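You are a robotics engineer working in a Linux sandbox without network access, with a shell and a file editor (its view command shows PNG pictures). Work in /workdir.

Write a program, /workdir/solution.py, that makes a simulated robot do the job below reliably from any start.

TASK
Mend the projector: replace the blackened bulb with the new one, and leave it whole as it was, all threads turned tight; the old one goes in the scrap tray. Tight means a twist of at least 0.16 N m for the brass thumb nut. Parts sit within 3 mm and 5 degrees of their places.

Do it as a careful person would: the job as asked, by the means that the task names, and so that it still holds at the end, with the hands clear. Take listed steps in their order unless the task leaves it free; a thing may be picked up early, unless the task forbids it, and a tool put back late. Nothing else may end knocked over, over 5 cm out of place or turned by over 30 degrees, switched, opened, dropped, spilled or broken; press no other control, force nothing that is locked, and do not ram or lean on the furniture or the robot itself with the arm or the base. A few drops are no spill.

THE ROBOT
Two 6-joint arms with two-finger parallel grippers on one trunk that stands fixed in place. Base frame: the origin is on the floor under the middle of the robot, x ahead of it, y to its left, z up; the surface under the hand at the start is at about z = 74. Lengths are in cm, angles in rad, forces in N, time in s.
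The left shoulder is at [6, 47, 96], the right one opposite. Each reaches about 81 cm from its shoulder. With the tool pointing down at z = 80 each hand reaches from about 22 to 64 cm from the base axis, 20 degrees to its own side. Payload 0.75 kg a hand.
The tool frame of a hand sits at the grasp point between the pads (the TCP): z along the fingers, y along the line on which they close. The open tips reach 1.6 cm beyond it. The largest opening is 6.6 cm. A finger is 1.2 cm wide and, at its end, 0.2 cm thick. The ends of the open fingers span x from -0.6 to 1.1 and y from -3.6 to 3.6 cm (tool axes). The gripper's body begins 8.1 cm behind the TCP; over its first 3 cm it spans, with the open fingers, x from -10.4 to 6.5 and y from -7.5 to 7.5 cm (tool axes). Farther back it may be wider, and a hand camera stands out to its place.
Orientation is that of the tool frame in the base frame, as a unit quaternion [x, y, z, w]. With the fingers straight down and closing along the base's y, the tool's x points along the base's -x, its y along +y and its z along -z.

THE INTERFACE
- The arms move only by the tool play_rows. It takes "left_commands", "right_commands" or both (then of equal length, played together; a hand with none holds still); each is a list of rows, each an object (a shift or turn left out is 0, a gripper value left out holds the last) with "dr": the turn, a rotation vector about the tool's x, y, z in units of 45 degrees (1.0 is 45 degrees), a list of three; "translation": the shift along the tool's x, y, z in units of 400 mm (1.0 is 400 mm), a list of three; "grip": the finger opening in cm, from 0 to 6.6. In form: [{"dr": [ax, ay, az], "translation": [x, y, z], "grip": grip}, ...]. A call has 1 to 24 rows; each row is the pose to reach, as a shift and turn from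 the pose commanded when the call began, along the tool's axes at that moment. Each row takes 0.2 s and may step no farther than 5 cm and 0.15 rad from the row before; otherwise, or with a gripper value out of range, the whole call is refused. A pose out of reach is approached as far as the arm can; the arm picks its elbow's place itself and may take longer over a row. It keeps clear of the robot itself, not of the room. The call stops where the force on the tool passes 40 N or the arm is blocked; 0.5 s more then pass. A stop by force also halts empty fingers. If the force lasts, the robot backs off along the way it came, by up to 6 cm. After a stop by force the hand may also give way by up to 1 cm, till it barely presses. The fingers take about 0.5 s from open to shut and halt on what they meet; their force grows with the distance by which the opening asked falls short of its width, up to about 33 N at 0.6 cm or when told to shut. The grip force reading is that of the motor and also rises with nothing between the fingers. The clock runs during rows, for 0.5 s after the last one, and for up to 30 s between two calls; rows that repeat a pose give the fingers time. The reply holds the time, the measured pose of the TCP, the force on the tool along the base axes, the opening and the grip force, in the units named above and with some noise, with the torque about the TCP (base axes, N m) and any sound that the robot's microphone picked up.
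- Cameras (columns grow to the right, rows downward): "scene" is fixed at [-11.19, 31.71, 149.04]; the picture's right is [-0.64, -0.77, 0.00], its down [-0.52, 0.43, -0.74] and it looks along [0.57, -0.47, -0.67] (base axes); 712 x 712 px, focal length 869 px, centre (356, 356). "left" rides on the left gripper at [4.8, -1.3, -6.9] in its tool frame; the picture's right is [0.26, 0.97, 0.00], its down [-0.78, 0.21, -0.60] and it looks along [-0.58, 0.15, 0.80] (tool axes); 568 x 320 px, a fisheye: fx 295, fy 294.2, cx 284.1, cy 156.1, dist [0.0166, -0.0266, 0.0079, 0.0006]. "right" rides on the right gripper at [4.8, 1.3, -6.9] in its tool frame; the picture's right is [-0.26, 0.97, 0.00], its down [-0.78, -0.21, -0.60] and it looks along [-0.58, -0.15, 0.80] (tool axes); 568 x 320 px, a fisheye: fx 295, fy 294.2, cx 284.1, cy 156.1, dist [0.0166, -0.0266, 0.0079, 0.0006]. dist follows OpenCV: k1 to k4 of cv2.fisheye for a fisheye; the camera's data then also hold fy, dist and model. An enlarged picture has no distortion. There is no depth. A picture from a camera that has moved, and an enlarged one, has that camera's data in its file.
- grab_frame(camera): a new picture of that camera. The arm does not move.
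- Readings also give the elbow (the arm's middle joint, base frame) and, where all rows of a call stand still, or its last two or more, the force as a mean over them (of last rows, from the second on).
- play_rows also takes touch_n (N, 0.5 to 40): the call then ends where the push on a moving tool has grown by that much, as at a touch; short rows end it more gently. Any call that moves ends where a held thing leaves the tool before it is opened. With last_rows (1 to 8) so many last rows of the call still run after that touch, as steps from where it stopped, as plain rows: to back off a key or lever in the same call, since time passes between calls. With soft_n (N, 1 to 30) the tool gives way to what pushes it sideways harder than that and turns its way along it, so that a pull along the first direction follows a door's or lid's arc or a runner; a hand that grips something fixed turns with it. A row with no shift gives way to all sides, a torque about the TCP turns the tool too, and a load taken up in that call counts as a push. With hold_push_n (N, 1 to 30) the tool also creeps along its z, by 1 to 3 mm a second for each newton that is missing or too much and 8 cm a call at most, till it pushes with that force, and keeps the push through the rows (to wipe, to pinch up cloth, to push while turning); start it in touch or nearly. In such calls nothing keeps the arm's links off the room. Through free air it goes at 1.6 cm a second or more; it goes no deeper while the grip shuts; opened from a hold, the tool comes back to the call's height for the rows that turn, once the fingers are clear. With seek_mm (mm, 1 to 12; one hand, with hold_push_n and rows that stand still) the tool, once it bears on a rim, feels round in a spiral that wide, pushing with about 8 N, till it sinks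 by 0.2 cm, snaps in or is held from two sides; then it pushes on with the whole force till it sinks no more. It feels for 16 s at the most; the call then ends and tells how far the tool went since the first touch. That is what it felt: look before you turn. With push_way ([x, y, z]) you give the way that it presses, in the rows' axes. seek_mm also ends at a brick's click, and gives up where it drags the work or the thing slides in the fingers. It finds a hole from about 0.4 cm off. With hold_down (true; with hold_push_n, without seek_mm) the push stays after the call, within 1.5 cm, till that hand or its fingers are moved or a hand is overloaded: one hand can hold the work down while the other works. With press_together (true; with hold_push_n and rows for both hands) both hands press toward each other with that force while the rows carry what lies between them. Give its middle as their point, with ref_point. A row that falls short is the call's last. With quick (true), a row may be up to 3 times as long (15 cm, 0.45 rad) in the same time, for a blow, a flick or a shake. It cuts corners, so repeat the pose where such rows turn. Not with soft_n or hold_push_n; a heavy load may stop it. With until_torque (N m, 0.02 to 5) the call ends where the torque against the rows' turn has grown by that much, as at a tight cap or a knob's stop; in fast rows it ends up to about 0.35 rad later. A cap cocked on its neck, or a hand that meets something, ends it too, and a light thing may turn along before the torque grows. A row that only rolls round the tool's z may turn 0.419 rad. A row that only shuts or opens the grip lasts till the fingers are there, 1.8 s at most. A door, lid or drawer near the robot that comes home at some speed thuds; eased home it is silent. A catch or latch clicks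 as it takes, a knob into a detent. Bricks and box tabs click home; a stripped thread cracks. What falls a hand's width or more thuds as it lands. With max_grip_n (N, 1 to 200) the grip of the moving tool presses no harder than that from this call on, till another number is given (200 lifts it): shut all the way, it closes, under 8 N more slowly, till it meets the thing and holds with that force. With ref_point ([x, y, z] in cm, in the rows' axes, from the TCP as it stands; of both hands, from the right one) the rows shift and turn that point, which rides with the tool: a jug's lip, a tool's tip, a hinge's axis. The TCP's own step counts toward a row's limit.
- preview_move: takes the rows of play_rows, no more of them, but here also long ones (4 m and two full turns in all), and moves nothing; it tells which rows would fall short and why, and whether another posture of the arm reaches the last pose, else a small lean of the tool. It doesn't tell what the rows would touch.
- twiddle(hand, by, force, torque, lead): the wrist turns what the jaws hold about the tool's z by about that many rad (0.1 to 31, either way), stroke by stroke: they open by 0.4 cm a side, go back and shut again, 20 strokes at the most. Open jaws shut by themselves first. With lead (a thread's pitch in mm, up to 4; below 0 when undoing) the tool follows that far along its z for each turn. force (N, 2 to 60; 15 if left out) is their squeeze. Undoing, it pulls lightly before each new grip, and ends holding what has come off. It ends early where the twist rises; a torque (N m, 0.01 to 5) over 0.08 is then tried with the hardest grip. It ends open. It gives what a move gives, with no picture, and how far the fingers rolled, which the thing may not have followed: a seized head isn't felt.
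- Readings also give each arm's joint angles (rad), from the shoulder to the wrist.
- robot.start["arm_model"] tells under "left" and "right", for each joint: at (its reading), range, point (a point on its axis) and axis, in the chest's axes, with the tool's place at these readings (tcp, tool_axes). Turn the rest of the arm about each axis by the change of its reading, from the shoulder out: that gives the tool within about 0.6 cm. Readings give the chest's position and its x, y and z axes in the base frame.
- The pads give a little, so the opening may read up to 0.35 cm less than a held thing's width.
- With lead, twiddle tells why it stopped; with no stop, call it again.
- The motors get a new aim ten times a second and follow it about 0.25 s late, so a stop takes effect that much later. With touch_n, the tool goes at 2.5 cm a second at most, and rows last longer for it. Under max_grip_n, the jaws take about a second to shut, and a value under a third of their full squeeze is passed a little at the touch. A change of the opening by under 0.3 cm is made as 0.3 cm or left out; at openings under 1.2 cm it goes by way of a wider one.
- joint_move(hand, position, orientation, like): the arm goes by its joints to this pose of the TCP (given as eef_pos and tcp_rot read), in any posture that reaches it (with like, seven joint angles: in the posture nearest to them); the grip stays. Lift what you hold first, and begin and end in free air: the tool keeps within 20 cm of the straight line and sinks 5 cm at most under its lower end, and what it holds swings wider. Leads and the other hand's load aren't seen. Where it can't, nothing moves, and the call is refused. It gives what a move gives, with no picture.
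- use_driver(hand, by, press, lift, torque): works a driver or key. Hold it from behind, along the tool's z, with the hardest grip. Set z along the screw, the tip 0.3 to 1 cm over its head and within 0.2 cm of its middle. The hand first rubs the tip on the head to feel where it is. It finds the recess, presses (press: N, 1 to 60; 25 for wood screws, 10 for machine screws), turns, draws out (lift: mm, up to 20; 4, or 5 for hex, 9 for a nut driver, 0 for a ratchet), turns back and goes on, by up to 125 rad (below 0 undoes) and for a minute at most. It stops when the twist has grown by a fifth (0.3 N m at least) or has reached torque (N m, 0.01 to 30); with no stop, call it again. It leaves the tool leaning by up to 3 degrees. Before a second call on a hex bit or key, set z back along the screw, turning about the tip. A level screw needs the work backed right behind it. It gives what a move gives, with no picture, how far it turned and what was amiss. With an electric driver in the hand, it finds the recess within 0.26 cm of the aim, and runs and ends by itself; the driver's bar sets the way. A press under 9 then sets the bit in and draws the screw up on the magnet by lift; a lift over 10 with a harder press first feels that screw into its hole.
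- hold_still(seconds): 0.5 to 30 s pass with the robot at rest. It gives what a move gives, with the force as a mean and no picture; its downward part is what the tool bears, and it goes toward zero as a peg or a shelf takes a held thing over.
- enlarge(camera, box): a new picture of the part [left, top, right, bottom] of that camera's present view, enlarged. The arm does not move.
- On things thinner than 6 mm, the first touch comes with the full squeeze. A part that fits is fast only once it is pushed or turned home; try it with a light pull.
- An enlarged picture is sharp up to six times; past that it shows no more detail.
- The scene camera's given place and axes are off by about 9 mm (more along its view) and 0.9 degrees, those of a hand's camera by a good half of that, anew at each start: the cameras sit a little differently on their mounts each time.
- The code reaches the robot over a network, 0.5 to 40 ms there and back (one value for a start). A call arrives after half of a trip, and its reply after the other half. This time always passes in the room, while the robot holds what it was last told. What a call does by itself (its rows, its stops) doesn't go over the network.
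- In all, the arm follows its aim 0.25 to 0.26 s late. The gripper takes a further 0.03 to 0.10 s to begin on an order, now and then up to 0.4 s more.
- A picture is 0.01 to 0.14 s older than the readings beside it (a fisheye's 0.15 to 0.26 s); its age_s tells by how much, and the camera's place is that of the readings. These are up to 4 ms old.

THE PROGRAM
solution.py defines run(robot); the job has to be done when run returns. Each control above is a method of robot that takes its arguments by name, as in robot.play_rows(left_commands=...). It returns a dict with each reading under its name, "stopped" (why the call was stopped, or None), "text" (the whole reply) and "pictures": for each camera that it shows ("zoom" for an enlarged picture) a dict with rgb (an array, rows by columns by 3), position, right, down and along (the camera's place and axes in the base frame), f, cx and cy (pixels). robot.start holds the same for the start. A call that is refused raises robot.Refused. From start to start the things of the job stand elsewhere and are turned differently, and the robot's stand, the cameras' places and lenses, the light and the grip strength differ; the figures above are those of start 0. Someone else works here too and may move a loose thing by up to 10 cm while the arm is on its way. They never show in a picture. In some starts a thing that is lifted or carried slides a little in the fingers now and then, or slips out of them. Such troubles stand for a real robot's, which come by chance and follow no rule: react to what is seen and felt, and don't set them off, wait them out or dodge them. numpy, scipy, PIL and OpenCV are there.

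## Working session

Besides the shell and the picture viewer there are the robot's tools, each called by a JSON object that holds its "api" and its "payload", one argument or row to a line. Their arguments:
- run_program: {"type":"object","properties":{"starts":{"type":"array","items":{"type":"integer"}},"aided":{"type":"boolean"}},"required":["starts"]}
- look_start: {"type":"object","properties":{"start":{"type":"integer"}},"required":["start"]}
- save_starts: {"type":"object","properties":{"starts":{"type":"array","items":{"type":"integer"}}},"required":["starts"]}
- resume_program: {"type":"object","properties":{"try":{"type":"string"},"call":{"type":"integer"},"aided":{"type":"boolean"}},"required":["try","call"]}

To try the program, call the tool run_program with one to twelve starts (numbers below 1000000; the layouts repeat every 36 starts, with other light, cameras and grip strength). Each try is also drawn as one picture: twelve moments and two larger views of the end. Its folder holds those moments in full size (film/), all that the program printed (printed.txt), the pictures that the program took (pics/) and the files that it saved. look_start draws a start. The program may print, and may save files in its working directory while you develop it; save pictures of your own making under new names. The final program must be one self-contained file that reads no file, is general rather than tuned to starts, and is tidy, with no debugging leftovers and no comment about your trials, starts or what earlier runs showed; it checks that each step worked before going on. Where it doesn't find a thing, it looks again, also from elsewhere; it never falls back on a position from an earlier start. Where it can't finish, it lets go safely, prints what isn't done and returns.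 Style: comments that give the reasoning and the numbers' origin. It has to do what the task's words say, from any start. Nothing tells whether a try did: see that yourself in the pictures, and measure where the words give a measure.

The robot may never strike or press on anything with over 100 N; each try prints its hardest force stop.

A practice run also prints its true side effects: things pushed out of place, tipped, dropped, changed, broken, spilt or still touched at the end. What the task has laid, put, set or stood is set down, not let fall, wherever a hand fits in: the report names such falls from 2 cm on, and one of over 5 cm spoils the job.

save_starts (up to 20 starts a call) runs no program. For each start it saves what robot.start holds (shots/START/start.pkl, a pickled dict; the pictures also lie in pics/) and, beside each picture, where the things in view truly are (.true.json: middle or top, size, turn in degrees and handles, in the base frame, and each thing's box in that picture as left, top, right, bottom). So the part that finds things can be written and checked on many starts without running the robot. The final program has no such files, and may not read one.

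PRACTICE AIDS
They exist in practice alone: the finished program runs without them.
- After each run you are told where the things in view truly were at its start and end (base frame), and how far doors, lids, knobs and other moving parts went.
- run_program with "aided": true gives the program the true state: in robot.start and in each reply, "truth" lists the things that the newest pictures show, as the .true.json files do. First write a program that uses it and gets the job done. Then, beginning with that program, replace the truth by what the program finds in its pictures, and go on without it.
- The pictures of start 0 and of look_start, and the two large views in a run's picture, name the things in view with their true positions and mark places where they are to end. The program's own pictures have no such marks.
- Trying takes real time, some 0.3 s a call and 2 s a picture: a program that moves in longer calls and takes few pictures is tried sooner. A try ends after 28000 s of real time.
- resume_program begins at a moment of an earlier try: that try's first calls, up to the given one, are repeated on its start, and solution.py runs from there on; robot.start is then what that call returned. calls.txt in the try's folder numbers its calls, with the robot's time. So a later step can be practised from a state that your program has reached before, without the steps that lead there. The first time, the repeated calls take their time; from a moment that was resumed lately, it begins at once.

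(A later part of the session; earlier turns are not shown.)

```bash
cd /workdir; ls; ls src; wc -l src/*.py; ls runs | tail -20
```

```text
dev
pics
runs
shots
solution.py
src
src_020
src_021
src_027
src_030
start0
tab.py
a_geo.py
b_arm.py
c_things.py
d_room.py
e_job.py
f_job.py
mk.py
old
z_dev.py
   349 src/a_geo.py
   433 src/b_arm.py
   145 src/c_things.py
   388 src/d_room.py
   327 src/e_job.py
   450 src/f_job.py
    10 src/mk.py
   120 src/z_dev.py
  2222 total
030_start127
030_start133
030_start134
030_start135
031_start122
032_start133
033_start120
034_start120
035_start180
035_start183
035_start185
035_start186
035_start188
035_start190
035_start193
035_start198
035_start199
035_start206
035_start210
035_start215
```

```bash
cd /workdir; cat src/mk.py; cat src/a_geo.py
```

```text
import sys,base64,re
# mk.py [extra files] [state=PATH] [UNTIL=n] [ATTEMPTS=n] [final]
args=sys.argv[1:]
files=[f'/workdir/src/{f}.py' for f in ('a_geo','b_arm','c_things','d_room','e_job','f_job')+(() if 'final' in args else ('z_dev',))]+[a for a in args if a.endswith('.py')]
s=''.join(open(f).read() for f in files)
for a in args:
    if a.startswith('state='):
        n=int(re.search(r'_(\d+)\.state',a).group(1)); s+=f"\nBLOB={base64.b64encode(open(a[6:],'rb').read())!r}\nNCALL={n}\n"
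    elif '=' in a: s+=a+'\n'
compile(s,'solution.py','exec'); open('/workdir/solution.py','w').write(s)
"""Changes the bulb of a slide projector.

Steps: unscrew the thumb nut; set nut, cover and heat glass aside; pull the blackened bulb while
the other hand holds the projector down, and lay it in the tray; stand the new bulb in the socket
and press it till it clicks; put glass and cover back; turn the nut tight.

The joints' readings are off by degrees, so each arm is first calibrated against the cover's
louvres, and each thing is located by the hand's own camera just before the hand acts on it.
All poses are 4 x 4 matrices in cm. The world frame has its origin on the floor under the
projector's stud, y toward the lens and z up, as the projector stood at the beginning.
The things' dimensions were measured in calibrated pictures of them.
"""

import itertools
from collections import Counter, namedtuple

import cv2
import numpy as np
from scipy.optimize import least_squares
from scipy.spatial.distance import cdist
from scipy.spatial.transform import Rotation

DEG = np.pi / 180
EX, EY, EZ = np.eye(3)


class Trouble(Exception):
    """A step did not work."""


# ------------------------------------------------------------------ geometry

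def pose(rot=None, pos=(0, 0, 0)):
    T = np.eye(4)
    if rot is not None:
        T[:3, :3] = rot
    T[:3, 3] = pos
    return T


def shift(x=0.0, y=0.0, z=0.0):
    return pose(None, (x, y, z))


def turn(vec):
    return cv2.Rodrigues(np.asarray(vec, float))[0]


def yawed(angle, pos=(0, 0, 0)):
    return pose(turn(EZ * angle), pos)


def inv(T):
    return pose(T[:3, :3].T, -T[:3, :3].T @ T[:3, 3])


def rotvec(R):
    return Rotation.from_matrix(R).as_rotvec()


def unit(v):
    v = np.asarray(v, float)
    return v / (np.linalg.norm(v, axis=-1, keepdims=True) + 1e-12)


def apply(T, points):
    return np.asarray(points, float) @ T[:3, :3].T + T[:3, 3]


def nearest_rotation(M):
    u, _, vt = np.linalg.svd(M)
    return u @ vt


def nudge(T, x):
    """T turned by x[:3] about its own origin and shifted by x[3:], in the outer axes."""
    return pose(turn(x[:3]) @ T[:3, :3], T[:3, 3] + x[3:])


def between(A, B):
    """The nudge that takes A to B."""
    return np.r_[rotvec(B[:3, :3] @ A[:3, :3].T), B[:3, 3] - A[:3, 3]]


def angle_between(u, v):
    return np.arccos(np.clip(unit(u) @ unit(v), -1, 1))


def angle_about(axis, u, v):
    """The turn about an axis that takes u toward v."""
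    return np.arctan2(np.linalg.det([axis, u, v]), u @ v - (u @ axis) * (v @ axis))


def heading(v):
    return np.arctan2(v[1], v[0])


def tool_down(yaw=0.0, lean=0.0):
    """Fingers down; the camera looks toward the compass angle yaw. A positive lean swings
    the wrist that way too, so that the camera, which then is on top, looks more steeply down."""
    return turn(EZ * yaw) @ np.diag([-1.0, 1.0, -1.0]) @ turn(EY * lean)


def tipped(toward, angle):
    """The turn that tips an upright thing's top toward a compass angle."""
    return turn(np.array([-np.sin(toward), np.cos(toward), 0]) * angle)


def box(x0, x1, y0, y1, z0, z1):
    return shift((x0 + x1) / 2, (y0 + y1) / 2, (z0 + z1) / 2), ((x1 - x0) / 2, (y1 - y0) / 2, (z1 - z0) / 2), False


def cylinder(radius, z0, z1, y=0.0):
    return shift(0, y, (z0 + z1) / 2), (radius, radius, (z1 - z0) / 2), True


def placed(T, parts):
    return [(T @ at, half, is_round) for at, half, is_round in parts]


def fill(part, step):
    """Points on the faces of a box or cylinder, about step cm apart."""
    at, half, is_round = part
    grid = np.stack(np.meshgrid(*(np.linspace(-1, 1, int(2 * h / step) + 2) for h in half)), -1).reshape(-1, 3)
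    grid = grid[np.abs(grid).max(1) > 0.99]
    if is_round:
        grid[:, :2] = unit(grid[:, :2]) * np.abs(grid[:, :2]).max(1, keepdims=True)
    return apply(at, grid * half)


class Solids:
    """Boxes and cylinders, for distances and lines of sight."""

    def __init__(self, parts):
        inverses = np.array([inv(at) for at, _, _ in parts])
        self.rot, self.pos = inverses[:, :3, :3].reshape(-1, 3).T, inverses[:, :3, 3].ravel()
        self.half = np.array([half for _, half, _ in parts], float)
        self.round = np.array([is_round for _, _, is_round in parts])

    def distance(self, points):
        """From each point to the nearest solid; negative inside."""
        x, y, z = np.abs(points @ self.rot + self.pos).reshape(len(points), len(self.half), 3).transpose(2, 0, 1)
        x, y = np.where(self.round, np.hypot(x, y), x) - self.half[:, 0], np.where(self.round, -1e3, y - self.half[:, 1])
        z = z - self.half[:, 2]
        outside = np.sqrt(np.maximum(x, 0) ** 2 + np.maximum(y, 0) ** 2 + np.maximum(z, 0) ** 2)
        return (outside + np.minimum(np.maximum(np.maximum(x, y), z), 0)).min(1)

    def hide(self, points, eye):
        """Which points have a solid between them and the eye."""
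        if len(points) == 0:
            return np.zeros(0, bool)
        steps = np.minimum(np.geomspace(0.4, 18, 26), np.linalg.norm(eye - points, axis=1, keepdims=True))
        rays = points[:, None] + unit(eye - points)[:, None] * steps[..., None]
        return (self.distance(rays.reshape(-1, 3)).reshape(len(points), -1) < -0.08).any(1)


# ------------------------------------------------------------------ pictures

class View:
    """One picture with its lens model; T is the camera's pose (x right, y down, z along)."""

    def __init__(self, pic):
        self.f = np.array([pic["f"], pic.get("fy", pic["f"])], float)
        self.c = np.array([pic["cx"], pic["cy"]], float) - 0.5
        self.k = np.array(pic["dist"], float) if pic.get("model") == "fisheye" else None
        axes = np.column_stack([pic["right"], pic["down"], pic["along"]])
        self.T = pose(nearest_rotation(axes), pic["position"])
        self.mask = np.zeros(pic["rgb"].shape[:2], bool)
        # Colours are compared as ratios, the same in shadow as in light; 12 keeps the grain of black down.
        self.rgb = cv2.GaussianBlur(np.asarray(pic["rgb"], np.float32) + 12, (0, 0), 0.8)

    def _bend(self, t):
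        t2 = np.minimum(t * t, 2.0)
        return 1 + t2 * (self.k[0] + t2 * (self.k[1] + t2 * (self.k[2] + t2 * self.k[3])))

    def project(self, points, T=None):
        T = self.T if T is None else T
        Q = (np.asarray(points, float) - T[:3, 3]) @ T[:3, :3]
        if self.k is None:
            return Q[..., :2] / np.maximum(Q[..., 2:], 1e-2) * self.f + self.c
        r = np.sqrt(Q[..., :1] ** 2 + Q[..., 1:2] ** 2) + 1e-9
        t = np.arctan2(r, Q[..., 2:])
        return Q[..., :2] * (t * self._bend(t) / r) * self.f + self.c

    def shows(self, uv):
        h, w = self.mask.shape
        u, v = uv[..., 0], uv[..., 1]
        inside = (u > 3) & (u < w - 4) & (v > 3) & (v < h - 4)
        return inside & ~self.mask[np.clip(v + 0.5, 0, h - 1).astype(int), np.clip(u + 0.5, 0, w - 1).astype(int)]

    def colour(self, uv, how=cv2.INTER_LINEAR):
        """Red, green and blue at a table of pixels."""
        uv = np.clip(uv, -1e4, 1e4).astype(np.float32)
        return cv2.remap(self.rgb, uv[..., 0], uv[..., 1], how, borderMode=cv2.BORDER_REPLICATE)


# An edge model is a table of samples: point, tangent, a way across the edge, and a tint. The tint
# weighs the three colours so that their sum rises along that way; ANY stands for any change at all.
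LIGHT = np.array([1, 1, 1]) / 3
WARM = np.array([0.7, 0, -0.7])
YELLOW = np.array([0, 0.8, -0.8])
GREEN = np.array([-0.6, 1, -0.4])
RED = np.array([0.8, -1, 0.2])
ANY = np.zeros(3)


def samples(points, tangents, ways, tint):
    return np.hstack(np.broadcast_arrays(points, tangents, ways, tint)).astype(float)


def line(a, b, step, way, tint, trim=0.15):
    a, b = np.array(a, float), np.array(b, float)
    length = np.linalg.norm(b - a) - 2 * trim
    n = max(1, int(length / step))
    t = trim + (np.arange(n) + 0.5) / n * length
    return samples(a + t[:, None] * unit(b - a), unit(b - a), way, tint)


def circle(radius, z, tint, step=0.3, axial=0.0):
    """A circle about the z axis; the tint rises outward, and along z by axial."""
    a = np.linspace(0, 2 * np.pi, max(12, int(2 * np.pi * radius / step)), endpoint=False)
    out = np.stack([np.cos(a), np.sin(a), 0 * a], 1)
    return samples(out * radius + EZ * z, out[:, [1, 0, 2]] * [-1, 1, 0], out + EZ * axial, tint)


def facing(edges, eye):
    """Which samples on a cylinder about the z axis lie on its side toward the eye."""
    return ((eye - edges[:, :3])[:, :2] * edges[:, :2]).sum(1) > 0


def flanks(radius, z0, z1, eye, tint, step=0.3):
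    """The two straight outlines of a cylinder about the z axis; the tint rises outward."""
    if np.hypot(*eye[:2]) < 1.1 * radius:
        return np.zeros((0, 12))
    angles = heading(eye) + np.array([-1, 1]) * np.arccos(radius / np.hypot(*eye[:2]))
    outs = np.stack([np.cos(angles), np.sin(angles), np.zeros(2)], 1)
    return np.vstack([line(out * radius + EZ * z0, out * radius + EZ * z1, step, out, tint, 0.08) for out in outs])


def rim(radius, z, side, eye, tint, step=0.3):
    """The part of a cylinder's upper (side 1) or lower (-1) rim that is its outline."""
    edges = circle(radius, z, tint, step, side)
    return edges[facing(edges, eye) != (side * (eye[2] - z) > 0)]


def cylinder_outline(radius, z0, z1, eye, tint, step=0.3):
    return np.vstack([rim(radius, z1, 1, eye, tint, step), rim(radius, z0, -1, eye, tint, step),
                      flanks(radius, z0, z1, eye, tint, step)])


def box_outline(x0, x1, y0, y1, z0, z1, eye, tint, step, bevel=0.0, trim=0.3):
    """The outline of a box seen from above: the top's edge, which may be rounded, at its far
    sides and the foot's at its near sides. The tint rises outward."""
    corners = np.array([(x0, y0, 0), (x1, y0, 0), (x1, y1, 0), (x0, y1, 0)], float)
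    parts = []
    for a, b, out in zip(corners, np.roll(corners, -1, 0), (-EY, EX, EY, -EX)):
        if (eye - a) @ out > 0:
            parts.append(line(a + EZ * z0, b + EZ * z0, step, out - EZ, tint, trim))
            continue
        centre = EZ * z1 - bevel * (out + EZ)
        sight = eye - a - centre
        normal = unit(out * sight[2] - EZ * (sight @ out))
        parts.append(line(a + centre + bevel * normal, b + centre + bevel * normal, step, normal, tint, trim))
    return np.vstack(parts)


def moved(T, edges):
    R = T[:3, :3].T
    return np.hstack([apply(T, edges[:, :3]), edges[:, 3:6] @ R, edges[:, 6:9] @ R, edges[:, 9:]])


def contrast(view, edges, eye, moves, gap):
    """For each of the shifts, how well the edges show in the picture, from -1 to 1. The colours
    are compared gap cm to either side, so a match holds within about that distance."""
    if len(edges) == 0:
        return np.zeros(len(moves))
    across = unit(np.cross(edges[:, 3:6], eye[:3, 3] - edges[:, :3]))
    across *= np.sign((across * edges[:, 6:9]).sum(1, keepdims=True)) * gap
    # Seen at a slant, a level gap looks narrower.
    across *= np.clip(np.abs((unit(across) * unit(edges[:, 6:9])).sum(1, keepdims=True)), 0.6, 1)
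    high, low = (view.project(edges[:, :3] + s * across + moves[:, None], eye) for s in (1, -1))
    change = np.log(view.colour(high) / view.colour(low))
    rise = np.where(edges[:, 9:].any(1), (change * edges[:, 9:]).sum(2), 0.6 * np.abs(change).mean(2) - 0.03)
    return (np.tanh(rise / 0.15) * (view.shows(high) & view.shows(low))).mean(1)


def find_edges(view, edges, eye, reach):
    """Looks across each sample, up to reach pixels either way, for the picture's edge.
    Gives the edge points, the search directions, which were found and which were in view."""
    P = edges[:, :3]
    u = view.project(P, eye)
    t = unit(view.project(P + 0.02 * edges[:, 3:6], eye) - u)
    n = np.stack([-t[:, 1], t[:, 0]], 1)
    n *= np.where(((view.project(P + 0.02 * edges[:, 6:9], eye) - u) * n).sum(1, keepdims=True) < 0, -1, 1)
    k = np.arange(-reach - 1, reach + 1.01, 0.5)
    across = u[:, None] + k[None, :, None] * n[:, None]
    values = sum(view.colour(across + s * t[:, None], cv2.INTER_CUBIC) for s in (-1.2, 0, 1.2)) / 3
    slope, k = (values[:, 2:] - values[:, :-2]) / values.mean(1, keepdims=True), k[1:-1]
    tint = edges[:, None, 9:]
    # An edge of another tint counts half: light and background can hide the right one.
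    S = np.maximum((slope * tint).sum(2), np.where(tint.any(2), 0.5, 1) * np.sqrt((slope ** 2).mean(2)))
    peak = (S[:, 1:-1] >= S[:, 2:]) & (S[:, 1:-1] > S[:, :-2])
    score = np.where(peak, np.minimum(S[:, 1:-1], 0.25) * np.exp(-0.6 * (k[1:-1] / reach) ** 2), 0)
    i, j = np.arange(len(P)), score.argmax(1) + 1
    a, b, c = S[i, j - 1], S[i, j], S[i, j + 1]
    offset = k[j] + 0.25 * (a - c) / np.minimum(a - 2 * b + c, -1e-9)
    shown = view.shows(u)
    # The cameras' grain gives slopes of up to about 0.02 a pixel.
    return u + offset[:, None] * n, n, shown & (score.max(1) > 0) & (b > 0.025), shown


class Fit:
    """A fitted pose T, the count of samples that lie on an edge and that were in view, and
    what the pictures alone say about a nudge of T: a mean and its covariance."""

    def __init__(self, T, good=0, shown=0, mean=np.zeros(6), cov=np.eye(6) * 1e3):
        self.T, self.good, self.shown, self.mean, self.cov = T, good, shown, mean, cov
        self.share = good / max(shown, 1)


def fit_pose(sights, start, sigma, reaches, tolerance=0.9):
    """Fits one pose to the edges in pictures. sights(T) lists (view, edges, eye_of): the samples
    to use near T, and a function that gives the camera's pose in their frame. The prior is start
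    with the spread sigma of a nudge; each round looks as far for edges as the next of the reaches."""
    prior = np.diag(np.asarray(sigma, float) ** -2)
    T = start
    for reach in reaches:
        found, shown = [], 0
        for view, edges, eye_of in sights(T):
            if len(edges):
                m, n, ok, seen = find_edges(view, edges, eye_of(T), reach)
                found.append((view, edges[ok, :3], m[ok], n[ok], eye_of))
                shown += int(seen.sum())
        if sum(len(f[1]) for f in found) < 8:
            return Fit(start, 0, shown)

        def misses(X):
            return np.concatenate([((v.project(P, eye_of(X)) - m) * n).sum(1) for v, P, m, n, eye_of in found])

        for step in range(5):
            r = misses(T)
            J = np.stack([misses(nudge(T, e * 1e-4)) - r for e in np.eye(6)], 1) / 1e-4
            spread = max(0.5 * tolerance, reach * 0.45 * 0.75 ** step)
            w = 1 / (1 + (r / spread) ** 2) ** 2 / max(spread, tolerance) ** 2
            H, g = (J * w[:, None]).T @ J, (J * w[:, None]).T @ r
            x = -np.linalg.solve(H + prior, g + prior @ between(start, T))
            T = nudge(T, x)
    cov = np.linalg.inv(H + np.diag([4.0] * 3 + [0.01] * 3))
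    return Fit(T, int((np.abs(misses(T)) < tolerance).sum()), shown, -cov @ (g + H @ x), cov)
```

```bash
cd /workdir; cat src/b_arm.py
```

```text
# ------------------------------------------------------------------ the arms

JOINTS = [0, 1, 3, 4, 5, 6]  # the third of the seven readings is a fixed joint
# Friction lets a joint rest this far (rad) either side of its aim; the shoulder's band lies
# off centre because of gravity. These are first guesses, relearnt at every move in free air.
PLAY = np.array([0.002, 0.011, 0.007, 0.003, 0.004, 0.004])
DROOP = np.array([0.0, -0.008, 0.002, 0.002, -0.002, 0.0])
STIFFNESS = np.array([43, 265, 227, 10.4, 37, 10.4]) * 100  # N cm/rad: torque reading against lag
STRAIGHT_ELBOW = 0.62  # the elbow reads 0.2 when straight, and wanders unless it is bent by some 24 degrees
STRAIGHT_WRIST = 0.3
WRIST = np.array([0, 0, -20.0])  # where the last three axes meet, in the tool frame
# The fingers' inner faces recede, so they grip with their tips, which span x from -0.07 to 0.93.
PAD = np.array([0.43, 0, 1.5])
RAISE = -np.eye(6)[1]  # the joints' way that raises the shoulder
OPEN = 6.6


def finger_edges(width):
    """The outline of both fingers in the tool frame, triangulated from pictures at several openings."""
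    parts = []
    for s in (-1, 1):
        y = width / 2 - 0.009
        near, far = (0.928, s * y, 1.6), (-0.071, s * y, 1.59)
        parts += [line(near, far, 0.1, EZ, LIGHT, 0.1),
                  line(far, (-1.637, s * (y + 0.436), -2.91), 0.22, -EX, LIGHT),
                  line((0.928, s * (y + 0.165), 1.6), (1.433, s * (y + 1.282), -0.9), 0.13, (1, s, 0.5), LIGHT, 0.1)]
    return np.vstack(parts)


def finger_points():
    """Points on the +y finger, from cross-sections: z, the span in x, and that in y from the tip's inner edge."""
    sections = np.array([(1.6, -0.07, 0.93, 0, 0.2), (-0.9, -0.95, 1.45, 0.25, 1.3), (-2.6, -1.55, 2.2, 0.3, 2.2),
                         (-4.0, -2.1, 3.1, 0.4, 3.4), (-7.5, -3.0, 3.1, 0.4, 4.2)])
    points = []
    for z in (1.6, 1.1, 0.6, 0, -0.9, -1.8, -2.6, -4, -5.2, -6.4, -7.5):
        x0, x1, y0, y1 = (np.interp(-z, -sections[:, 0], column) for column in sections[:, 1:].T)
        points += [(x, y, z) for x in np.linspace(x0, x1, 3) for y in (y0, y1)]
    return np.array(points)


def finger_pair(width):
    finger = FINGER + (0, width / 2, 0)
    return np.vstack([finger, finger * (1, -1, 1)])


FINGER = finger_points()
# Balls round the rail, the motor and the bracket that stands out to -x.
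BODY_BALL = 1.8
BODY = np.vstack([fill(part, 2.2) for part in (box(-2.2, 2.2, -5.4, 5.4, -9.1, -8.9), box(-2.2, 2.2, -1.5, 1.5, -15, -11.5),
                                               box(-9.4, -5, -1.2, 1.2, -12.9, -10.6))])


class Arm:
    """One arm, addressed by the true pose of its tool in the world frame.

    The joints' zeros are off by up to 6 degrees and the camera sits up to 1 cm off its given
    place, so both are measured: the camera against its own fingers, the joints against the cover.
    """

    def __init__(self, link, side):
        self.link, self.side = link, side
        start = link.robot.start
        model = start["arm_model"][side]
        chest = np.array([0, 0, round(start["chest position"][2])])
        self.q0 = np.array(model["at"])[JOINTS]
        self.limits = np.array(model["range"])[JOINTS] + [0.1, -0.1]
        self.limits[2, 0], self.limits[4, 0] = STRAIGHT_ELBOW, STRAIGHT_WRIST
        self.points = np.array(model["point"])[JOINTS] + chest
        self.axes = unit(np.array(model["axis"])[JOINTS])
        self.tool0 = pose(nearest_rotation(np.array(model["tool_axes"]).T), np.array(model["tcp"]) + chest)
        # The tool's z is the last joint's axis; rounding in the model must not make a roll wobble.
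        self.clockwise = np.sign(self.axes[5] @ self.tool0[:3, 2])  # the reading's way that tightens a nut
        self.axes[5], self.points[5] = self.tool0[:3, 2] * self.clockwise, self.tool0[:3, 3]
        self.lens = View(start["pictures"][side])
        self.mount = inv(self.tool0) @ self.lens.T  # the camera in the tool frame
        self.mount_prior = (self.mount, np.diag([0.01] * 3 + [0.6] * 3) ** 2)
        self.mount_measured = False
        self.faults = np.zeros(9)  # six joint zeros, and the sag of shoulder, elbow and wrist
        self.base_prior = self.base = np.eye(4)  # the base frame in the world frame
        self.sightings = []
        self.read()
        self.aim = self.q.copy()  # the joints as last commanded
        self.band = np.stack([-PLAY, PLAY]) + DROOP  # aim minus reading at which a joint starts to move

    # Kinematics as the readings tell it.

    def chain(self, q):
        """The tool's pose, and the joints' axes and points, in the base frame."""
        M, axes, points = np.eye(4), [], []
        for axis, point, angle in zip(self.axes, self.points, q - self.q0):
            axes.append(M[:3, :3] @ axis)
            points.append(M[:3, :3] @ point + M[:3, 3])
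            R = turn(axis * angle)
            M = M @ pose(R, point - R @ point)
        return M @ self.tool0, np.array(axes), np.array(points)

    def read(self):
        """The joints read in steps of 1.5 mrad; the finer tool position sharpens them."""
        r = self.link.reading
        q = np.array(r[self.side + "_joint angles"])[JOINTS]
        read = pose(Rotation.from_quat(r[self.side + "_tcp_rot"]).as_matrix(), r[self.side + "_eef_pos"])
        T, axes, points = self.chain(q)
        w = np.array([1 / 0.001] * 3 + [1 / 0.012] * 3)
        J = np.vstack([axes.T, np.cross(axes, T[:3, 3] - points).T]) * w[:, None]
        self.q = q + np.linalg.solve(J.T @ J + np.eye(6) / 0.0006 ** 2, J.T @ (w * between(T, read)))
        self.width = r[self.side + "_gripper_width"]
        self.force = np.array(r[self.side + "_contact_force"])
        self.torque = np.array(r[self.side + "_wrist_torque"])

    # Kinematics as it truly is.

    def errors(self, q, faults=None):
        """True joint angles minus readings."""
        faults = self.faults if faults is None else faults
        # Gravity's moments on shoulder, elbow and wrist, as shares of those of a stretched arm.
        forearm = q[1] + q[2] - np.pi / 2
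        hand = np.cos(forearm) * np.cos(q[4]) - np.sin(forearm) * np.sin(q[4]) * np.cos(q[3])
        wrist = np.cos(forearm) * np.cos(q[4]) * np.cos(q[3]) - np.sin(forearm) * np.sin(q[4])
        shoulder = 0.5 * (np.sin(q[1]) + np.cos(forearm)) + 0.1 * hand
        return faults[:6] + [0, faults[6] * shoulder, faults[7] * (np.cos(forearm) + 0.2 * hand), 0, faults[8] * wrist, 0]

    def true(self, q):
        return self.base @ self.chain(q + self.errors(q))[0]

    @property
    def T(self):
        return self.true(self.q)

    @property
    def shoulder(self):
        return apply(self.base, self.points[1])

    def jacobian(self, q, point=(0, 0, 0)):
        """The turn of the tool and the shift of a point of it for each joint, in the world's axes."""
        T, axes, points = self.chain(q + self.errors(q))
        R = self.base[:3, :3]
        return np.vstack([R @ axes.T, R @ np.cross(axes, apply(T, point) - points).T])

    def solve(self, T, q):
        """The readings near q at which the tool truly is at T, or None."""
        q = q.copy()
        w = np.array([20.0] * 3 + [1.0] * 3)
        for _ in range(40):
            e = between(self.true(q), T) * w
            size = np.linalg.norm(e)
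            if size < 2e-3:
                return q
            J = self.jacobian(q) * w[:, None]
            step = np.linalg.solve(J.T @ J + np.eye(6) * (0.01 + 0.3 * size), J.T @ e)
            q += step * min(1, 0.5 / (np.abs(step).max() + 1e-12))
            q[2] = max(q[2], 0.3)
        return None

    def reach(self, T, q):
        """The readings near q for T. At the end of its reach, the tool tips about its pads toward the shoulder."""
        point = apply(T, PAD)
        for lean in np.arange(0, 6, 0.5) * DEG:
            found = self.solve(pose(tipped(heading(self.shoulder - point), lean), point) @ shift(*-point) @ T, q)
            if found is not None and self.slack(found) > -0.07:
                return found
        raise Trouble(f"the {self.side} arm cannot reach {np.round(T[:3, 3], 1)}")

    def posture(self, T):
        """The readings for T in closed form, with the elbow up and each joint clear of its limits, or None."""
        T = inv(self.base) @ T
        shoulder, elbow, wrist = self.points[1], self.points[2], self.points[4]
        upper, fore, reach = elbow - shoulder, wrist - elbow, apply(T, WRIST) - shoulder
        a, b, c = np.linalg.norm([upper, fore, reach], axis=1)
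        if not 20 < c < a + b:
            return None
        bend = np.arccos((c * c - a * a - b * b) / (2 * a * b))
        rise = np.arcsin(reach[2] / c) + np.arctan2(b * np.sin(bend), a + b * np.cos(bend))
        ahead = unit((wrist - shoulder) * [1, 1, 0])
        q = self.q0 + [angle_about(self.axes[0], ahead, reach), np.arctan2(upper[2], upper @ ahead) - rise,
                       bend - angle_between(upper, fore), 0, 0, 0]
        _, _, points = self.chain(q)
        q[4] = angle_between(points[4] - points[2], T[:3, 2])
        for joint, column in ((3, 2), (5, 0)):
            now, axes, _ = self.chain(q)
            q[joint] += angle_about(axes[joint], now[:3, column], T[:3, column])
        q = (q - self.errors(q) + np.pi) % (2 * np.pi) - np.pi
        return q if self.slack(q) > 0 else None

    def slack(self, q):
        """How far the joints are from their limits."""
        return min((q - self.limits[:, 0]).min(), (self.limits[:, 1] - q).min())

    def balls(self, q, width):
        """Centres and radii of balls that cover the arm and the hand, and the tool's pose."""
        T, _, points = self.chain(q + self.errors(q))
        T, points = self.base @ T, apply(self.base, points)
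        hand = apply(T, np.vstack([finger_pair(width), BODY, self.mount[:3, 3] + (0.5, 0, -0.8), WRIST * 0.85]))
        links = np.vstack([np.linspace(points[1], points[2], 7), np.linspace(points[2], points[4], 9)])
        radii = np.r_[np.zeros(2 * len(FINGER)), np.full(len(BODY), BODY_BALL), 2.2, 3.8, np.full(len(links), 4.2)]
        return np.vstack([hand, links]), radii, T

    # Calibration.

    def measure_mount(self):
        """Places the camera in the tool frame from the fingers' outlines at two openings."""
        pictures = []
        for opening in (3.5, OPEN):
            self.grip(opening)
            pictures.append((View(self.link.call("grab_frame", camera=self.side)["pictures"][self.side]), finger_edges(self.width)))
        # 1 cm on the mount is 30 pixels at the fingertips, so each fit starts from a coarse search at one depth.
        axis, sigma, fits = np.arange(-1.44, 1.45, 0.08), np.array([0.6 * DEG] * 3 + [0.8] * 3), []
        for depth in np.arange(-1.8, 1.81, 0.2):
            moves = np.array(list(itertools.product(axis, axis, [depth]))) @ self.mount[:3, :3].T
            score = sum(contrast(view, edges[::2], self.mount, -moves, 0.09) for view, edges in pictures)
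            fits.append(fit_pose(lambda _: [(view, edges, lambda X: X) for view, edges in pictures],
                                 shift(*moves[score.argmax()]) @ self.mount, sigma, (6, 4, 2.5, 2), 0.7))
        fit = max(fits, key=lambda fit: fit.good)
        if fit.share < 0.75:
            return False
        information = np.linalg.inv(fit.cov + np.diag([0.15 * DEG] * 3 + [0.01] * 3) ** 2)
        self.mount, self.mount_measured = fit.T, True
        self.mount_prior = (fit.T, np.linalg.inv(information + np.diag(sigma ** -2)))
        return True

    def learn(self, camera):
        """Refits the arm's faults and its place in the world to the camera poses fitted so far."""
        if not self.sightings:
            self.base_prior = self.base = shift(*(camera.T - self.T @ self.mount)[:2, 3]) @ self.base
        base = self.base_prior
        # Backlash, which the model leaves out, moves the camera by about 0.2 degrees and 0.8 mm.
        cov = camera.cov + np.diag([0.2 * DEG] * 3 + [0.08] * 3) ** 2
        self.sightings.append((self.q.copy(), camera, np.linalg.cholesky(np.linalg.inv(cov)).T))
        mount0, mount_cov = self.mount_prior
        mount_root = np.linalg.cholesky(np.linalg.inv(mount_cov)).T
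        spread = np.r_[np.array([1.5, 2, 2, 4, 3, 4]) * DEG, 0.02, 0.02, 0.01, np.array([0.4, 0.4, 4]) * DEG, 3, 3, 0.7]

        def unpack(x):
            return x[:9], pose(turn(x[9:12]), x[12:15]) @ base, nudge(mount0, x[15:])

        def misses(x):
            faults, frame, mount = unpack(x)
            r = [root @ (between(fit.T, frame @ self.chain(q + self.errors(q, faults))[0] @ mount) - fit.mean)
                 for q, fit, root in self.sightings]
            return np.concatenate(r + [x[:15] / spread, mount_root @ x[15:]])

        D = self.base @ inv(base)
        x = np.r_[self.faults, rotvec(D[:3, :3]), D[:3, 3], between(mount0, self.mount)]
        scale = np.r_[spread, [0.01] * 3, [0.3] * 3]
        for loss in ("linear", "soft_l1"):
            x = least_squares(misses, x, loss=loss, f_scale=2.0, x_scale=scale, max_nfev=5).x
        self.faults, self.base, self.mount = unpack(x)

    # Pictures.

    def look(self):
        """A picture with the camera's true pose, the fingers masked."""
        view = View(self.link.call("grab_frame", camera=self.side)["pictures"][self.side])
        view.T, view.mask = self.T @ self.mount, self.finger_mask()
        return view

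    def finger_mask(self):
        mask = np.zeros(self.lens.mask.shape, np.uint8)
        for s in (-1, 1):
            uv = self.lens.project((FINGER[FINGER[:, 2] > -6.5] + (0, self.width / 2, 0)) * (1, s, 1), self.mount)
            # A fisheye bends straight edges, so the finger is drawn slice by slice.
            for first in range(0, len(uv) - 6, 6):
                cv2.fillConvexPoly(mask, cv2.convexHull(np.clip(uv[first:first + 12], -3000, 3000).astype(np.int32)), 1)
        return cv2.dilate(mask, np.ones((7, 7), np.uint8)) > 0

    # Motion.

    def play(self, aims):
        """Sends joint aims as rows, adding rows where a step would pass the limits of 5 cm and
        0.15 rad (0.419 for a plain roll)."""
        steps, last = [], self.aim
        for aim in aims:
            d = between(self.chain(last)[0], self.chain(aim)[0])
            most = 0.4 if np.abs(aim - last)[:5].max() < 1e-9 else 0.14
            n = int(max(np.linalg.norm(d[:3]) / most, abs(aim[5] - last[5]) / most, np.linalg.norm(d[3:]) / 4.6)) + 1
            steps += [last + (aim - last) * (i + 1) / n for i in range(n)]
            last = aim
        # The joints take half a second to come to rest, and a picture is a quarter of a second old.
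        steps += [last] * 2
        for batch in np.array_split(np.array(steps), (len(steps) + 23) // 24):
            origin = inv(self.chain(self.aim)[0])
            rows = [{"translation": (D[:3, 3] / 40).tolist(), "dr": (rotvec(D[:3, :3]) / (np.pi / 4)).tolist()}
                    for D in (origin @ self.chain(aim)[0] for aim in batch)]
            self.send(rows)
            self.aim = batch[-1].copy()

    def send(self, rows, **options):
        stopped = self.link.call("play_rows", **{self.side + "_commands": rows}, **options)["stopped"]
        if stopped:
            # After a stop the robot takes its measured pose as the new aim.
            self.aim = self.q.copy()
            raise Trouble(stopped.split(";")[0])

    def aims(self, postures):
        """Aims that lead the postures by each joint's friction band, and the way each joint moves last."""
        middle, half = self.band.mean(0), 0.5 * (self.band[1] - self.band[0])
        # A joint left at the edge of its band creeps on, so those that are to rest are eased off.
        lead = np.clip(self.aim - self.q, middle - 0.5 * half, middle + 0.5 * half)
        way, last, aims = np.zeros(6), self.q.copy(), []
        for q in postures:
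            moves = np.abs(q - last) > 0.0006
            way, last = np.where(moves, np.sign(q - last), way), np.where(moves, q, last)
            lead = np.where(way == 0, lead, middle + way * half)
            aims.append(q + lead)
        return np.array(aims), way

    def follow(self, postures, free=True):
        """Drives the readings through the postures. In free air, the lead that is left at the end
        tells where the band really lies."""
        aims, way = self.aims(postures)
        self.play(aims)
        if free:
            for j in np.flatnonzero(way):
                lag, edge, s = self.aim[j] - self.q[j], int(way[j] > 0), way[j]
                self.band[1 - edge, j] = lag - s * np.clip(s * (lag - self.band[1 - edge, j]), 0.8 * PLAY[j], 3 * PLAY[j])
                self.band[edge, j] = lag
            # A band far off its usual place means that the aim is not where it is thought to be.
            off = self.band.mean(0) - DROOP
            off -= np.clip(off, -0.012, 0.012)
            self.band, self.aim = self.band - off, self.aim - off

    def rows(self, corners):
        """Postures along straight pieces in joint space, easing in and out, at most 3 cm and
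        0.13 rad apart. Gives them and the way gone at each, in cm."""
        dense = np.vstack([np.linspace(a, b, 8, endpoint=False) for a, b in zip(corners, corners[1:])] + [corners[-1]])
        poses = [self.chain(q)[0] for q in dense]
        steps = np.array([between(A, B) for A, B in zip(poses, poses[1:])])
        sizes = np.maximum.reduce([np.linalg.norm(steps[:, 3:], axis=1), np.linalg.norm(steps[:, :3], axis=1) * 3 / 0.13,
                                   np.abs(np.diff(dense, axis=0)).max(1) * 3 / 0.16])
        marks = np.r_[0, np.cumsum(sizes + 1e-6)]
        count = np.arange(int(marks[-1] / 3) + 6)
        speeds = np.minimum(np.minimum(count + 1, 0.6 * (len(count) - count)), 3.5)
        gone = np.cumsum(speeds) / speeds.sum() * marks[-1]
        return np.column_stack([np.interp(gone, marks, column) for column in dense.T]), gone

    def move(self, T, speed=5.0, free=True):
        """Goes along a straight line to T, easing in and out, at about speed cm/s."""
        q, T0 = self.q, self.T
        d = between(T0, T)
        n = int(max(np.linalg.norm(d[3:]) / (0.2 * speed), np.linalg.norm(d[:3]) / 0.06)) + 1
        n += 2 * (n > 1)
        postures = []
        for t in np.arange(1, n + 1) / n:
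            q = self.reach(nudge(T0, d * (0.4 * t + 0.6 * t * t * (3 - 2 * t))), q)
            postures.append(q)
        self.follow(postures, free)

    def settle(self, T, point=PAD, across=0.05, tries=5):
        """Brings a point of the tool to its place at T in small steps. The big joints stick and
        slip by about 3 mrad, so the wrist takes up what is left, at the cost of a slight tilt."""
        scale = np.array([0.7 * DEG] * 3 + [across, across, 0.15])
        for _ in range(tries):
            e = np.r_[between(self.T, T)[:3], apply(T, point) - apply(self.T, point)] / scale
            if max(np.linalg.norm(e[:3]), np.hypot(*e[3:5]), abs(e[5])) < 1:
                return
            J, options = self.jacobian(self.q, point) / scale[:, None], []
            for moving in itertools.product((0, 1), repeat=3):
                A = J * (moving + (1, 1, 1))
                step = np.linalg.solve(A.T @ A + np.eye(6) / 0.03 ** 2, A.T @ e)
                options.append((np.sum((J @ step - e) ** 2) + 0.2 * sum(moving), step))
            step = min(options, key=lambda option: option[0])[1]
            self.follow([self.q + 0.5 * step, self.q + step])

    def advance(self, T, step=0.3):
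        """Goes straight to T in short steps, and stops at a touch. Gives how far it stayed short."""
        start = self.T
        d = between(start, T)
        length, way = np.linalg.norm(d[3:]), unit(d[3:])
        # Friction shifts the force reading by several newtons, but stays the same on the way down.
        unloaded = max(self.force[2], 1.5)
        for t in np.r_[np.linspace(0, 1, int(length / step) + 2)[1:], 1]:
            self.move(nudge(start, d * t), 5 * step, False)
            short = (T[:3, 3] - self.T[:3, 3]) @ way
            if self.force[2] > unloaded + 4.5 or short > (1 - t) * length + 0.9 or short < 0.12:
                break
        return short

    def ease(self):
        """Puts each aim in the middle of its band. At the band's edge a joint yields to the least push."""
        self.play([self.q + self.band.mean(0)])

    def push(self, force, point=PAD):
        """Makes a point of the tool push upward with about that force (N; below 0 downward). Each joint's
        aim leads by its share of the load, so that the soft arm does not push sideways as well."""
        lead = self.jacobian(self.q, point)[5] * force / STIFFNESS
        half = 0.5 * (self.band[1] - self.band[0])
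        aim = self.q + self.band.mean(0) + lead + np.clip(lead, -half, half)
        self.play([self.aim + (aim - self.aim) * t for t in (0.33, 0.67, 1)])

    def roll(self, reading):
        """Turns only the last joint, to the given reading, easing in and out so that the soft wrist does not swing."""
        start = self.aim[5]
        t = np.linspace(0, 1, int(abs(reading - start) / 0.27) + 3)[1:]
        self.play([np.r_[self.aim[:5], angle] for angle in start + (reading - start) * t * t * (3 - 2 * t)])

    def spin(self, reading, point, place):
        """Turns the last joint to the given reading while a point of the tool, which lies off that joint's axis,
        is kept at a place near by: sideways by the wrist, in height by urging the shoulder within its band."""
        q, rise, postures = self.q.copy(), 0.7 * (place - apply(self.T, point))[2], []
        for angle in np.linspace(q[5], reading, int(abs(reading - q[5]) / 0.135) + 2)[1:]:
            q = np.r_[q[:5], angle]
            q[3:5] += np.linalg.solve(self.jacobian(q, point)[3:5, 3:5], (place - apply(self.true(q), point))[:2])
            postures.append(q)
        aims, _ = self.aims(postures)
        aims[:, :3] = self.aim[:3]
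        aims[:, 1] = np.clip(self.aim[1] + rise / self.jacobian(q, point)[5, 1], *(q[1] + self.band[:, 1]))
        self.play(aims)

    def grip(self, width, force=None):
        """Sets the opening, or shuts with at most force N. Gives the opening reached."""
        options = {} if force is None else {"max_grip_n": float(force)}
        self.send([{"grip": float(width)}] * 2, **options)
        return self.width


class Link:
    """Passes calls to the robot, keeps the arms' readings fresh and collects what is heard."""

    def __init__(self, robot):
        self.robot, self.reading, self.arms, self.heard = robot, robot.start, [], ""

    def call(self, name, **arguments):
        try:
            reply = getattr(self.robot, name)(**arguments)
        except self.robot.Refused as refusal:
            raise Trouble(f"{name} was refused: {refusal}")
        self.heard += "".join(text for text in reply["text"].splitlines() if text.startswith("heard"))
        if "left_joint angles" in reply:
            self.reading = reply
            for arm in self.arms:
                arm.read()
        return reply
```

```bash
cd /workdir; cat src/c_things.py
```

```text
# ------------------------------------------------------------------ the things

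TABLE, BOARD = 74.0, 75.0  # heights of the table and of the lap board on it
BOARD_SPAN = (-9.5, 9.5, -22.6, 39.4)
SOCKET = shift(0, 4.3, 0)  # in the projector's frame, whose origin is the stud's foot, on the lamp plate
THREAD = 0.612  # cm that the nut rises till it is off: six turns at a pitch of 1 mm, and a little for slip
HARD = 26  # N: a grip that holds against about 22 N along the pads
FURNITURE = [box(-40, 60, -70, 90, 60, TABLE), box(*BOARD_SPAN, TABLE, BOARD),
             box(-2.5, 2.5, -12.2, -7.2, BOARD, 76.8)]  # the last is the wooden block
# The leaflet, 26.5 cm high, stands anywhere behind this plane, which leans back by 20 degrees as it does.
LEAFLET = placed(pose(turn(EY * 20 * DEG), (0, 0, TABLE)), [box(0, 40, -60, 60, -1, 28.5)])
STAND = box(-30, 19, -70, 70, 0, 83.5)  # the robot's own, in the base frame


def floor_under(x, y):
    x0, x1, y0, y1 = BOARD_SPAN
    return BOARD if x0 < x < x1 and y0 < y < y1 else TABLE


def louvre_edges():
    """Six slots of 4 x 0.3 cm, 0.8 apart. Their short ends count double, as they alone tell x."""
    parts = []
    for y, s in itertools.product(2.4 + 0.8 * np.arange(6), (-1, 1)):
        parts.append(line((-2, y + 0.15 * s, 0), (2, y + 0.15 * s, 0), 0.45, s * EY, LIGHT))
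        parts += [line((2 * s, y - 0.15, 0), (2 * s, y + 0.15, 0), 0.3, s * EX, LIGHT, 0.1)] * 2
    return np.vstack(parts)


COVER_TOP = np.vstack([louvre_edges(), box_outline(-2.9, 2.9, -2, 7.6, 0, 0, EZ, ANY, 0.45), circle(0.43, 0, LIGHT)])


def projector_edges(eye):
    over = apply(inv(SOCKET), eye)
    socket = np.vstack([cylinder_outline(1.75, 0, 0.5, over, -LIGHT), circle(0.8, 1.5, LIGHT, 0.25)])
    return np.vstack([box_outline(-4.8, 4.8, -3, 22.7, -5, -0.6, eye, WARM, 0.9, bevel=0.6, trim=0.8),
                      box_outline(-2.5, 2.5, -1.6, 7.05, -0.6, 0, eye, ANY, 0.6), moved(SOCKET, socket),
                      flanks(0.3, 3, 10, eye, ANY, 0.5)])


def nut_edges(eye):
    return cylinder_outline(1.27, 0, 1.5, eye, -YELLOW, 0.2)


def glass_edges(eye):
    top = circle(2.15, 0, ANY)
    return np.vstack([cylinder_outline(2.15, -8.6, 0, eye, -GREEN), top[facing(top, eye)], circle(0.68, 0, ANY, 0.25)])


def bulb_edges(eye, is_new):
    """Brass base and collar, glass and oval tip. The new bulb is greyer than wood and board and has
    a mirror for a tip; the old one is dark all over."""
    centre, radii = EZ * 2.35, np.array([1.235, 1.235, 1.45])
    far = (eye - centre) / radii  # the eye, as if the tip were a ball of radius 1
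    sight, dip = unit(far), 1 / np.linalg.norm(far)  # seen from near, a ball's outline lies toward the eye
    u = unit(np.cross(sight, EZ + 1e-3))
    a = np.linspace(0, 2 * np.pi, 24, endpoint=False)[:, None]
    out = np.cos(a) * u + np.sin(a) * np.cross(sight, u)
    dome = samples(centre + radii * (out * np.sqrt(1 - dip ** 2) + dip * sight), radii * np.cross(sight, out), out, ANY if is_new else LIGHT)
    seams = np.vstack([circle(1.08, -1.95, -YELLOW, 0.3, 10)] + [circle(1.24, 2.35, ANY, 0.2, 10)] * is_new)
    return np.vstack([flanks(0.72, -3.8, -2.5, eye, -YELLOW, 0.2), rim(0.72, -3.78, -1, eye, -YELLOW, 0.25),
                      flanks(1.08, -2.5, -1.95, eye, -YELLOW, 0.15), seams[facing(seams, eye)], dome[dome[:, 2] > centre[2]],
                      flanks(1.24, -1.6, 2.3, eye, WARM if is_new else LIGHT, 0.3)])


def tray_edges(eye):
    return box_outline(-3.75, 3.75, -5.75, 5.75, 0, 2.2, eye, -RED, 0.5, trim=0.9)


class Thing:
    """A rigid thing. It stands by itself, sits on the projector or is held by an arm (its parent)."""

    def __init__(self, name, parts, edges, gap, foot=0.0, symmetry=0, seat=None, lift=0.0, squeeze=0):
        self.name, self.parts, self.edges = name, parts, edges
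        self.gap = gap  # about half the width of its finest marks
        self.foot = foot  # how far its origin lies above what it stands on
        self.symmetry = symmetry  # the turn after which it looks the same again; 0 if round
        self.seat, self.lift = seat, lift  # its pose on the projector, and how far it must rise to come free
        self.squeeze = squeeze  # N
        # The spread of its pose at rest; what is left of an arm's faults makes it seem tilted and raised.
        self.spread = np.array([0.4 * DEG, 0.4 * DEG, 5 * DEG, 0.5, 0.5, 0.15])
        self.points = np.vstack([fill(part, 1.0) for part in parts])
        self.parent, self.local, self.grasp = None, None, None
        self.lost = True  # it has to be searched for
        self.upset = False  # it may not be the right way up

    @property
    def T(self):
        return self.local if self.parent is None else self.parent.T @ self.local

    def set(self, T, parent=None):
        self.parent, self.local, self.lost = parent, T if parent is None else inv(parent.T) @ T, False

    def mislay(self):
        """It has got away from where it was thought to be, and will be searched for from there."""
        self.parent, self.local, self.lost, self.upset = None, self.T, True, True

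    def resting(self, x, y, yaw):
        return yawed(yaw, (x, y, floor_under(x, y) + self.foot))

    def yaw(self, T):
        return heading(T[:3, 0])


class Bulb(Thing):
    """7.6 x 2.5 cm, with the origin in its middle and z toward the tip. It rests lying."""

    def __init__(self, name):
        parts = [cylinder(0.75, -3.8, -2.4), cylinder(1.1, -2.4, -1.85), cylinder(1.25, -1.85, 2.6), cylinder(0.75, 2.6, 3.55)]
        super().__init__(name, parts, lambda eye: bulb_edges(eye, "new" in name), gap=0.3, foot=1.25, symmetry=2 * np.pi,
                         seat=SOCKET @ shift(0, 0, 4.1), lift=3.0, squeeze=20)

    @staticmethod
    def lying(x, y, floor, yaw, rise=0.0):
        """With the tip toward yaw and raised by the angle rise, just touching the floor."""
        height = max(radius * np.cos(rise) - z * np.sin(rise) for radius, z in ((0.75, -3.8), (1.25, -1.85), (1.25, 2.55)))
        return pose(turn(EZ * yaw) @ turn(EY * (np.pi / 2 - rise)), (x, y, floor + height))

    def resting(self, x, y, yaw):
        # With its middle just beyond the board's long edge, it slopes from that edge down to the table.
        outward, beyond = np.sign(x) * np.cos(yaw), abs(x) - BOARD_SPAN[1]
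        slope = np.arcsin((BOARD - TABLE) / (2.5 + beyond / abs(outward))) if 0.2 < beyond < 3 * abs(outward) else 0
        return self.lying(x, y, floor_under(x - 0.2 * np.sign(x), y), yaw, -np.sign(outward) * slope)

    def yaw(self, T):
        return heading(T[:3, 2])


def make_things():
    body = [box(-4.8, 4.8, -3, 22.7, -5, -1.2), box(-4.3, 4.3, -2.5, 22.2, -1.2, -0.6),  # the base, rounded on top
            box(-2.5, 2.5, -1.6, 7.05, -0.6, 0), cylinder(0.3, 0, 10.2),  # lamp plate and stud
            *placed(SOCKET, [cylinder(1.75, 0, 0.5), cylinder(1.25, 0.5, 1.5)]),
            box(-3.2, 3.2, 9.8, 18, -0.6, 8), box(-6.5, 6.5, 13.3, 14.7, 2, 8.2), box(-2.4, 2.4, 18, 22.7, 2, 7)]  # the optics
    projector = Thing("projector", body, projector_edges, gap=0.4, foot=5.0, symmetry=2 * np.pi)
    # The cover's origin is its hole, the glass's the middle of its top, the nut's and the tray's that of their feet.
    cover = Thing("cover", [box(-2.9, 2.9, -2, 7.6, -9.8, 0)], lambda eye: COVER_TOP, gap=0.15, foot=9.8, symmetry=2 * np.pi,
                  seat=shift(0, 0, 9.2), lift=11.8, squeeze=25)
    nut = Thing("nut", [cylinder(1.3, 0, 1.5)], nut_edges, gap=0.3, seat=cover.seat, lift=3.0, squeeze=HARD)
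    glass = Thing("heat glass", [cylinder(2.15, -8.6, 0)], glass_edges, gap=0.4, foot=8.6,
                  seat=SOCKET @ shift(0, 0, 8.6), lift=9.2, squeeze=14)
    walls = [box(-3.75, 3.75, s * 5.5 - 0.25, s * 5.5 + 0.25, 0, 2.2) for s in (-1, 1)]
    walls += [box(s * 3.5 - 0.25, s * 3.5 + 0.25, -5.75, 5.75, 0, 2.2) for s in (-1, 1)]
    tray = Thing("tray", walls + [box(-3.75, 3.75, -5.75, 5.75, 0, 0.4)], tray_edges, gap=0.45, symmetry=np.pi)
    return projector, tray, cover, nut, glass, Bulb("old bulb"), Bulb("new bulb")
```

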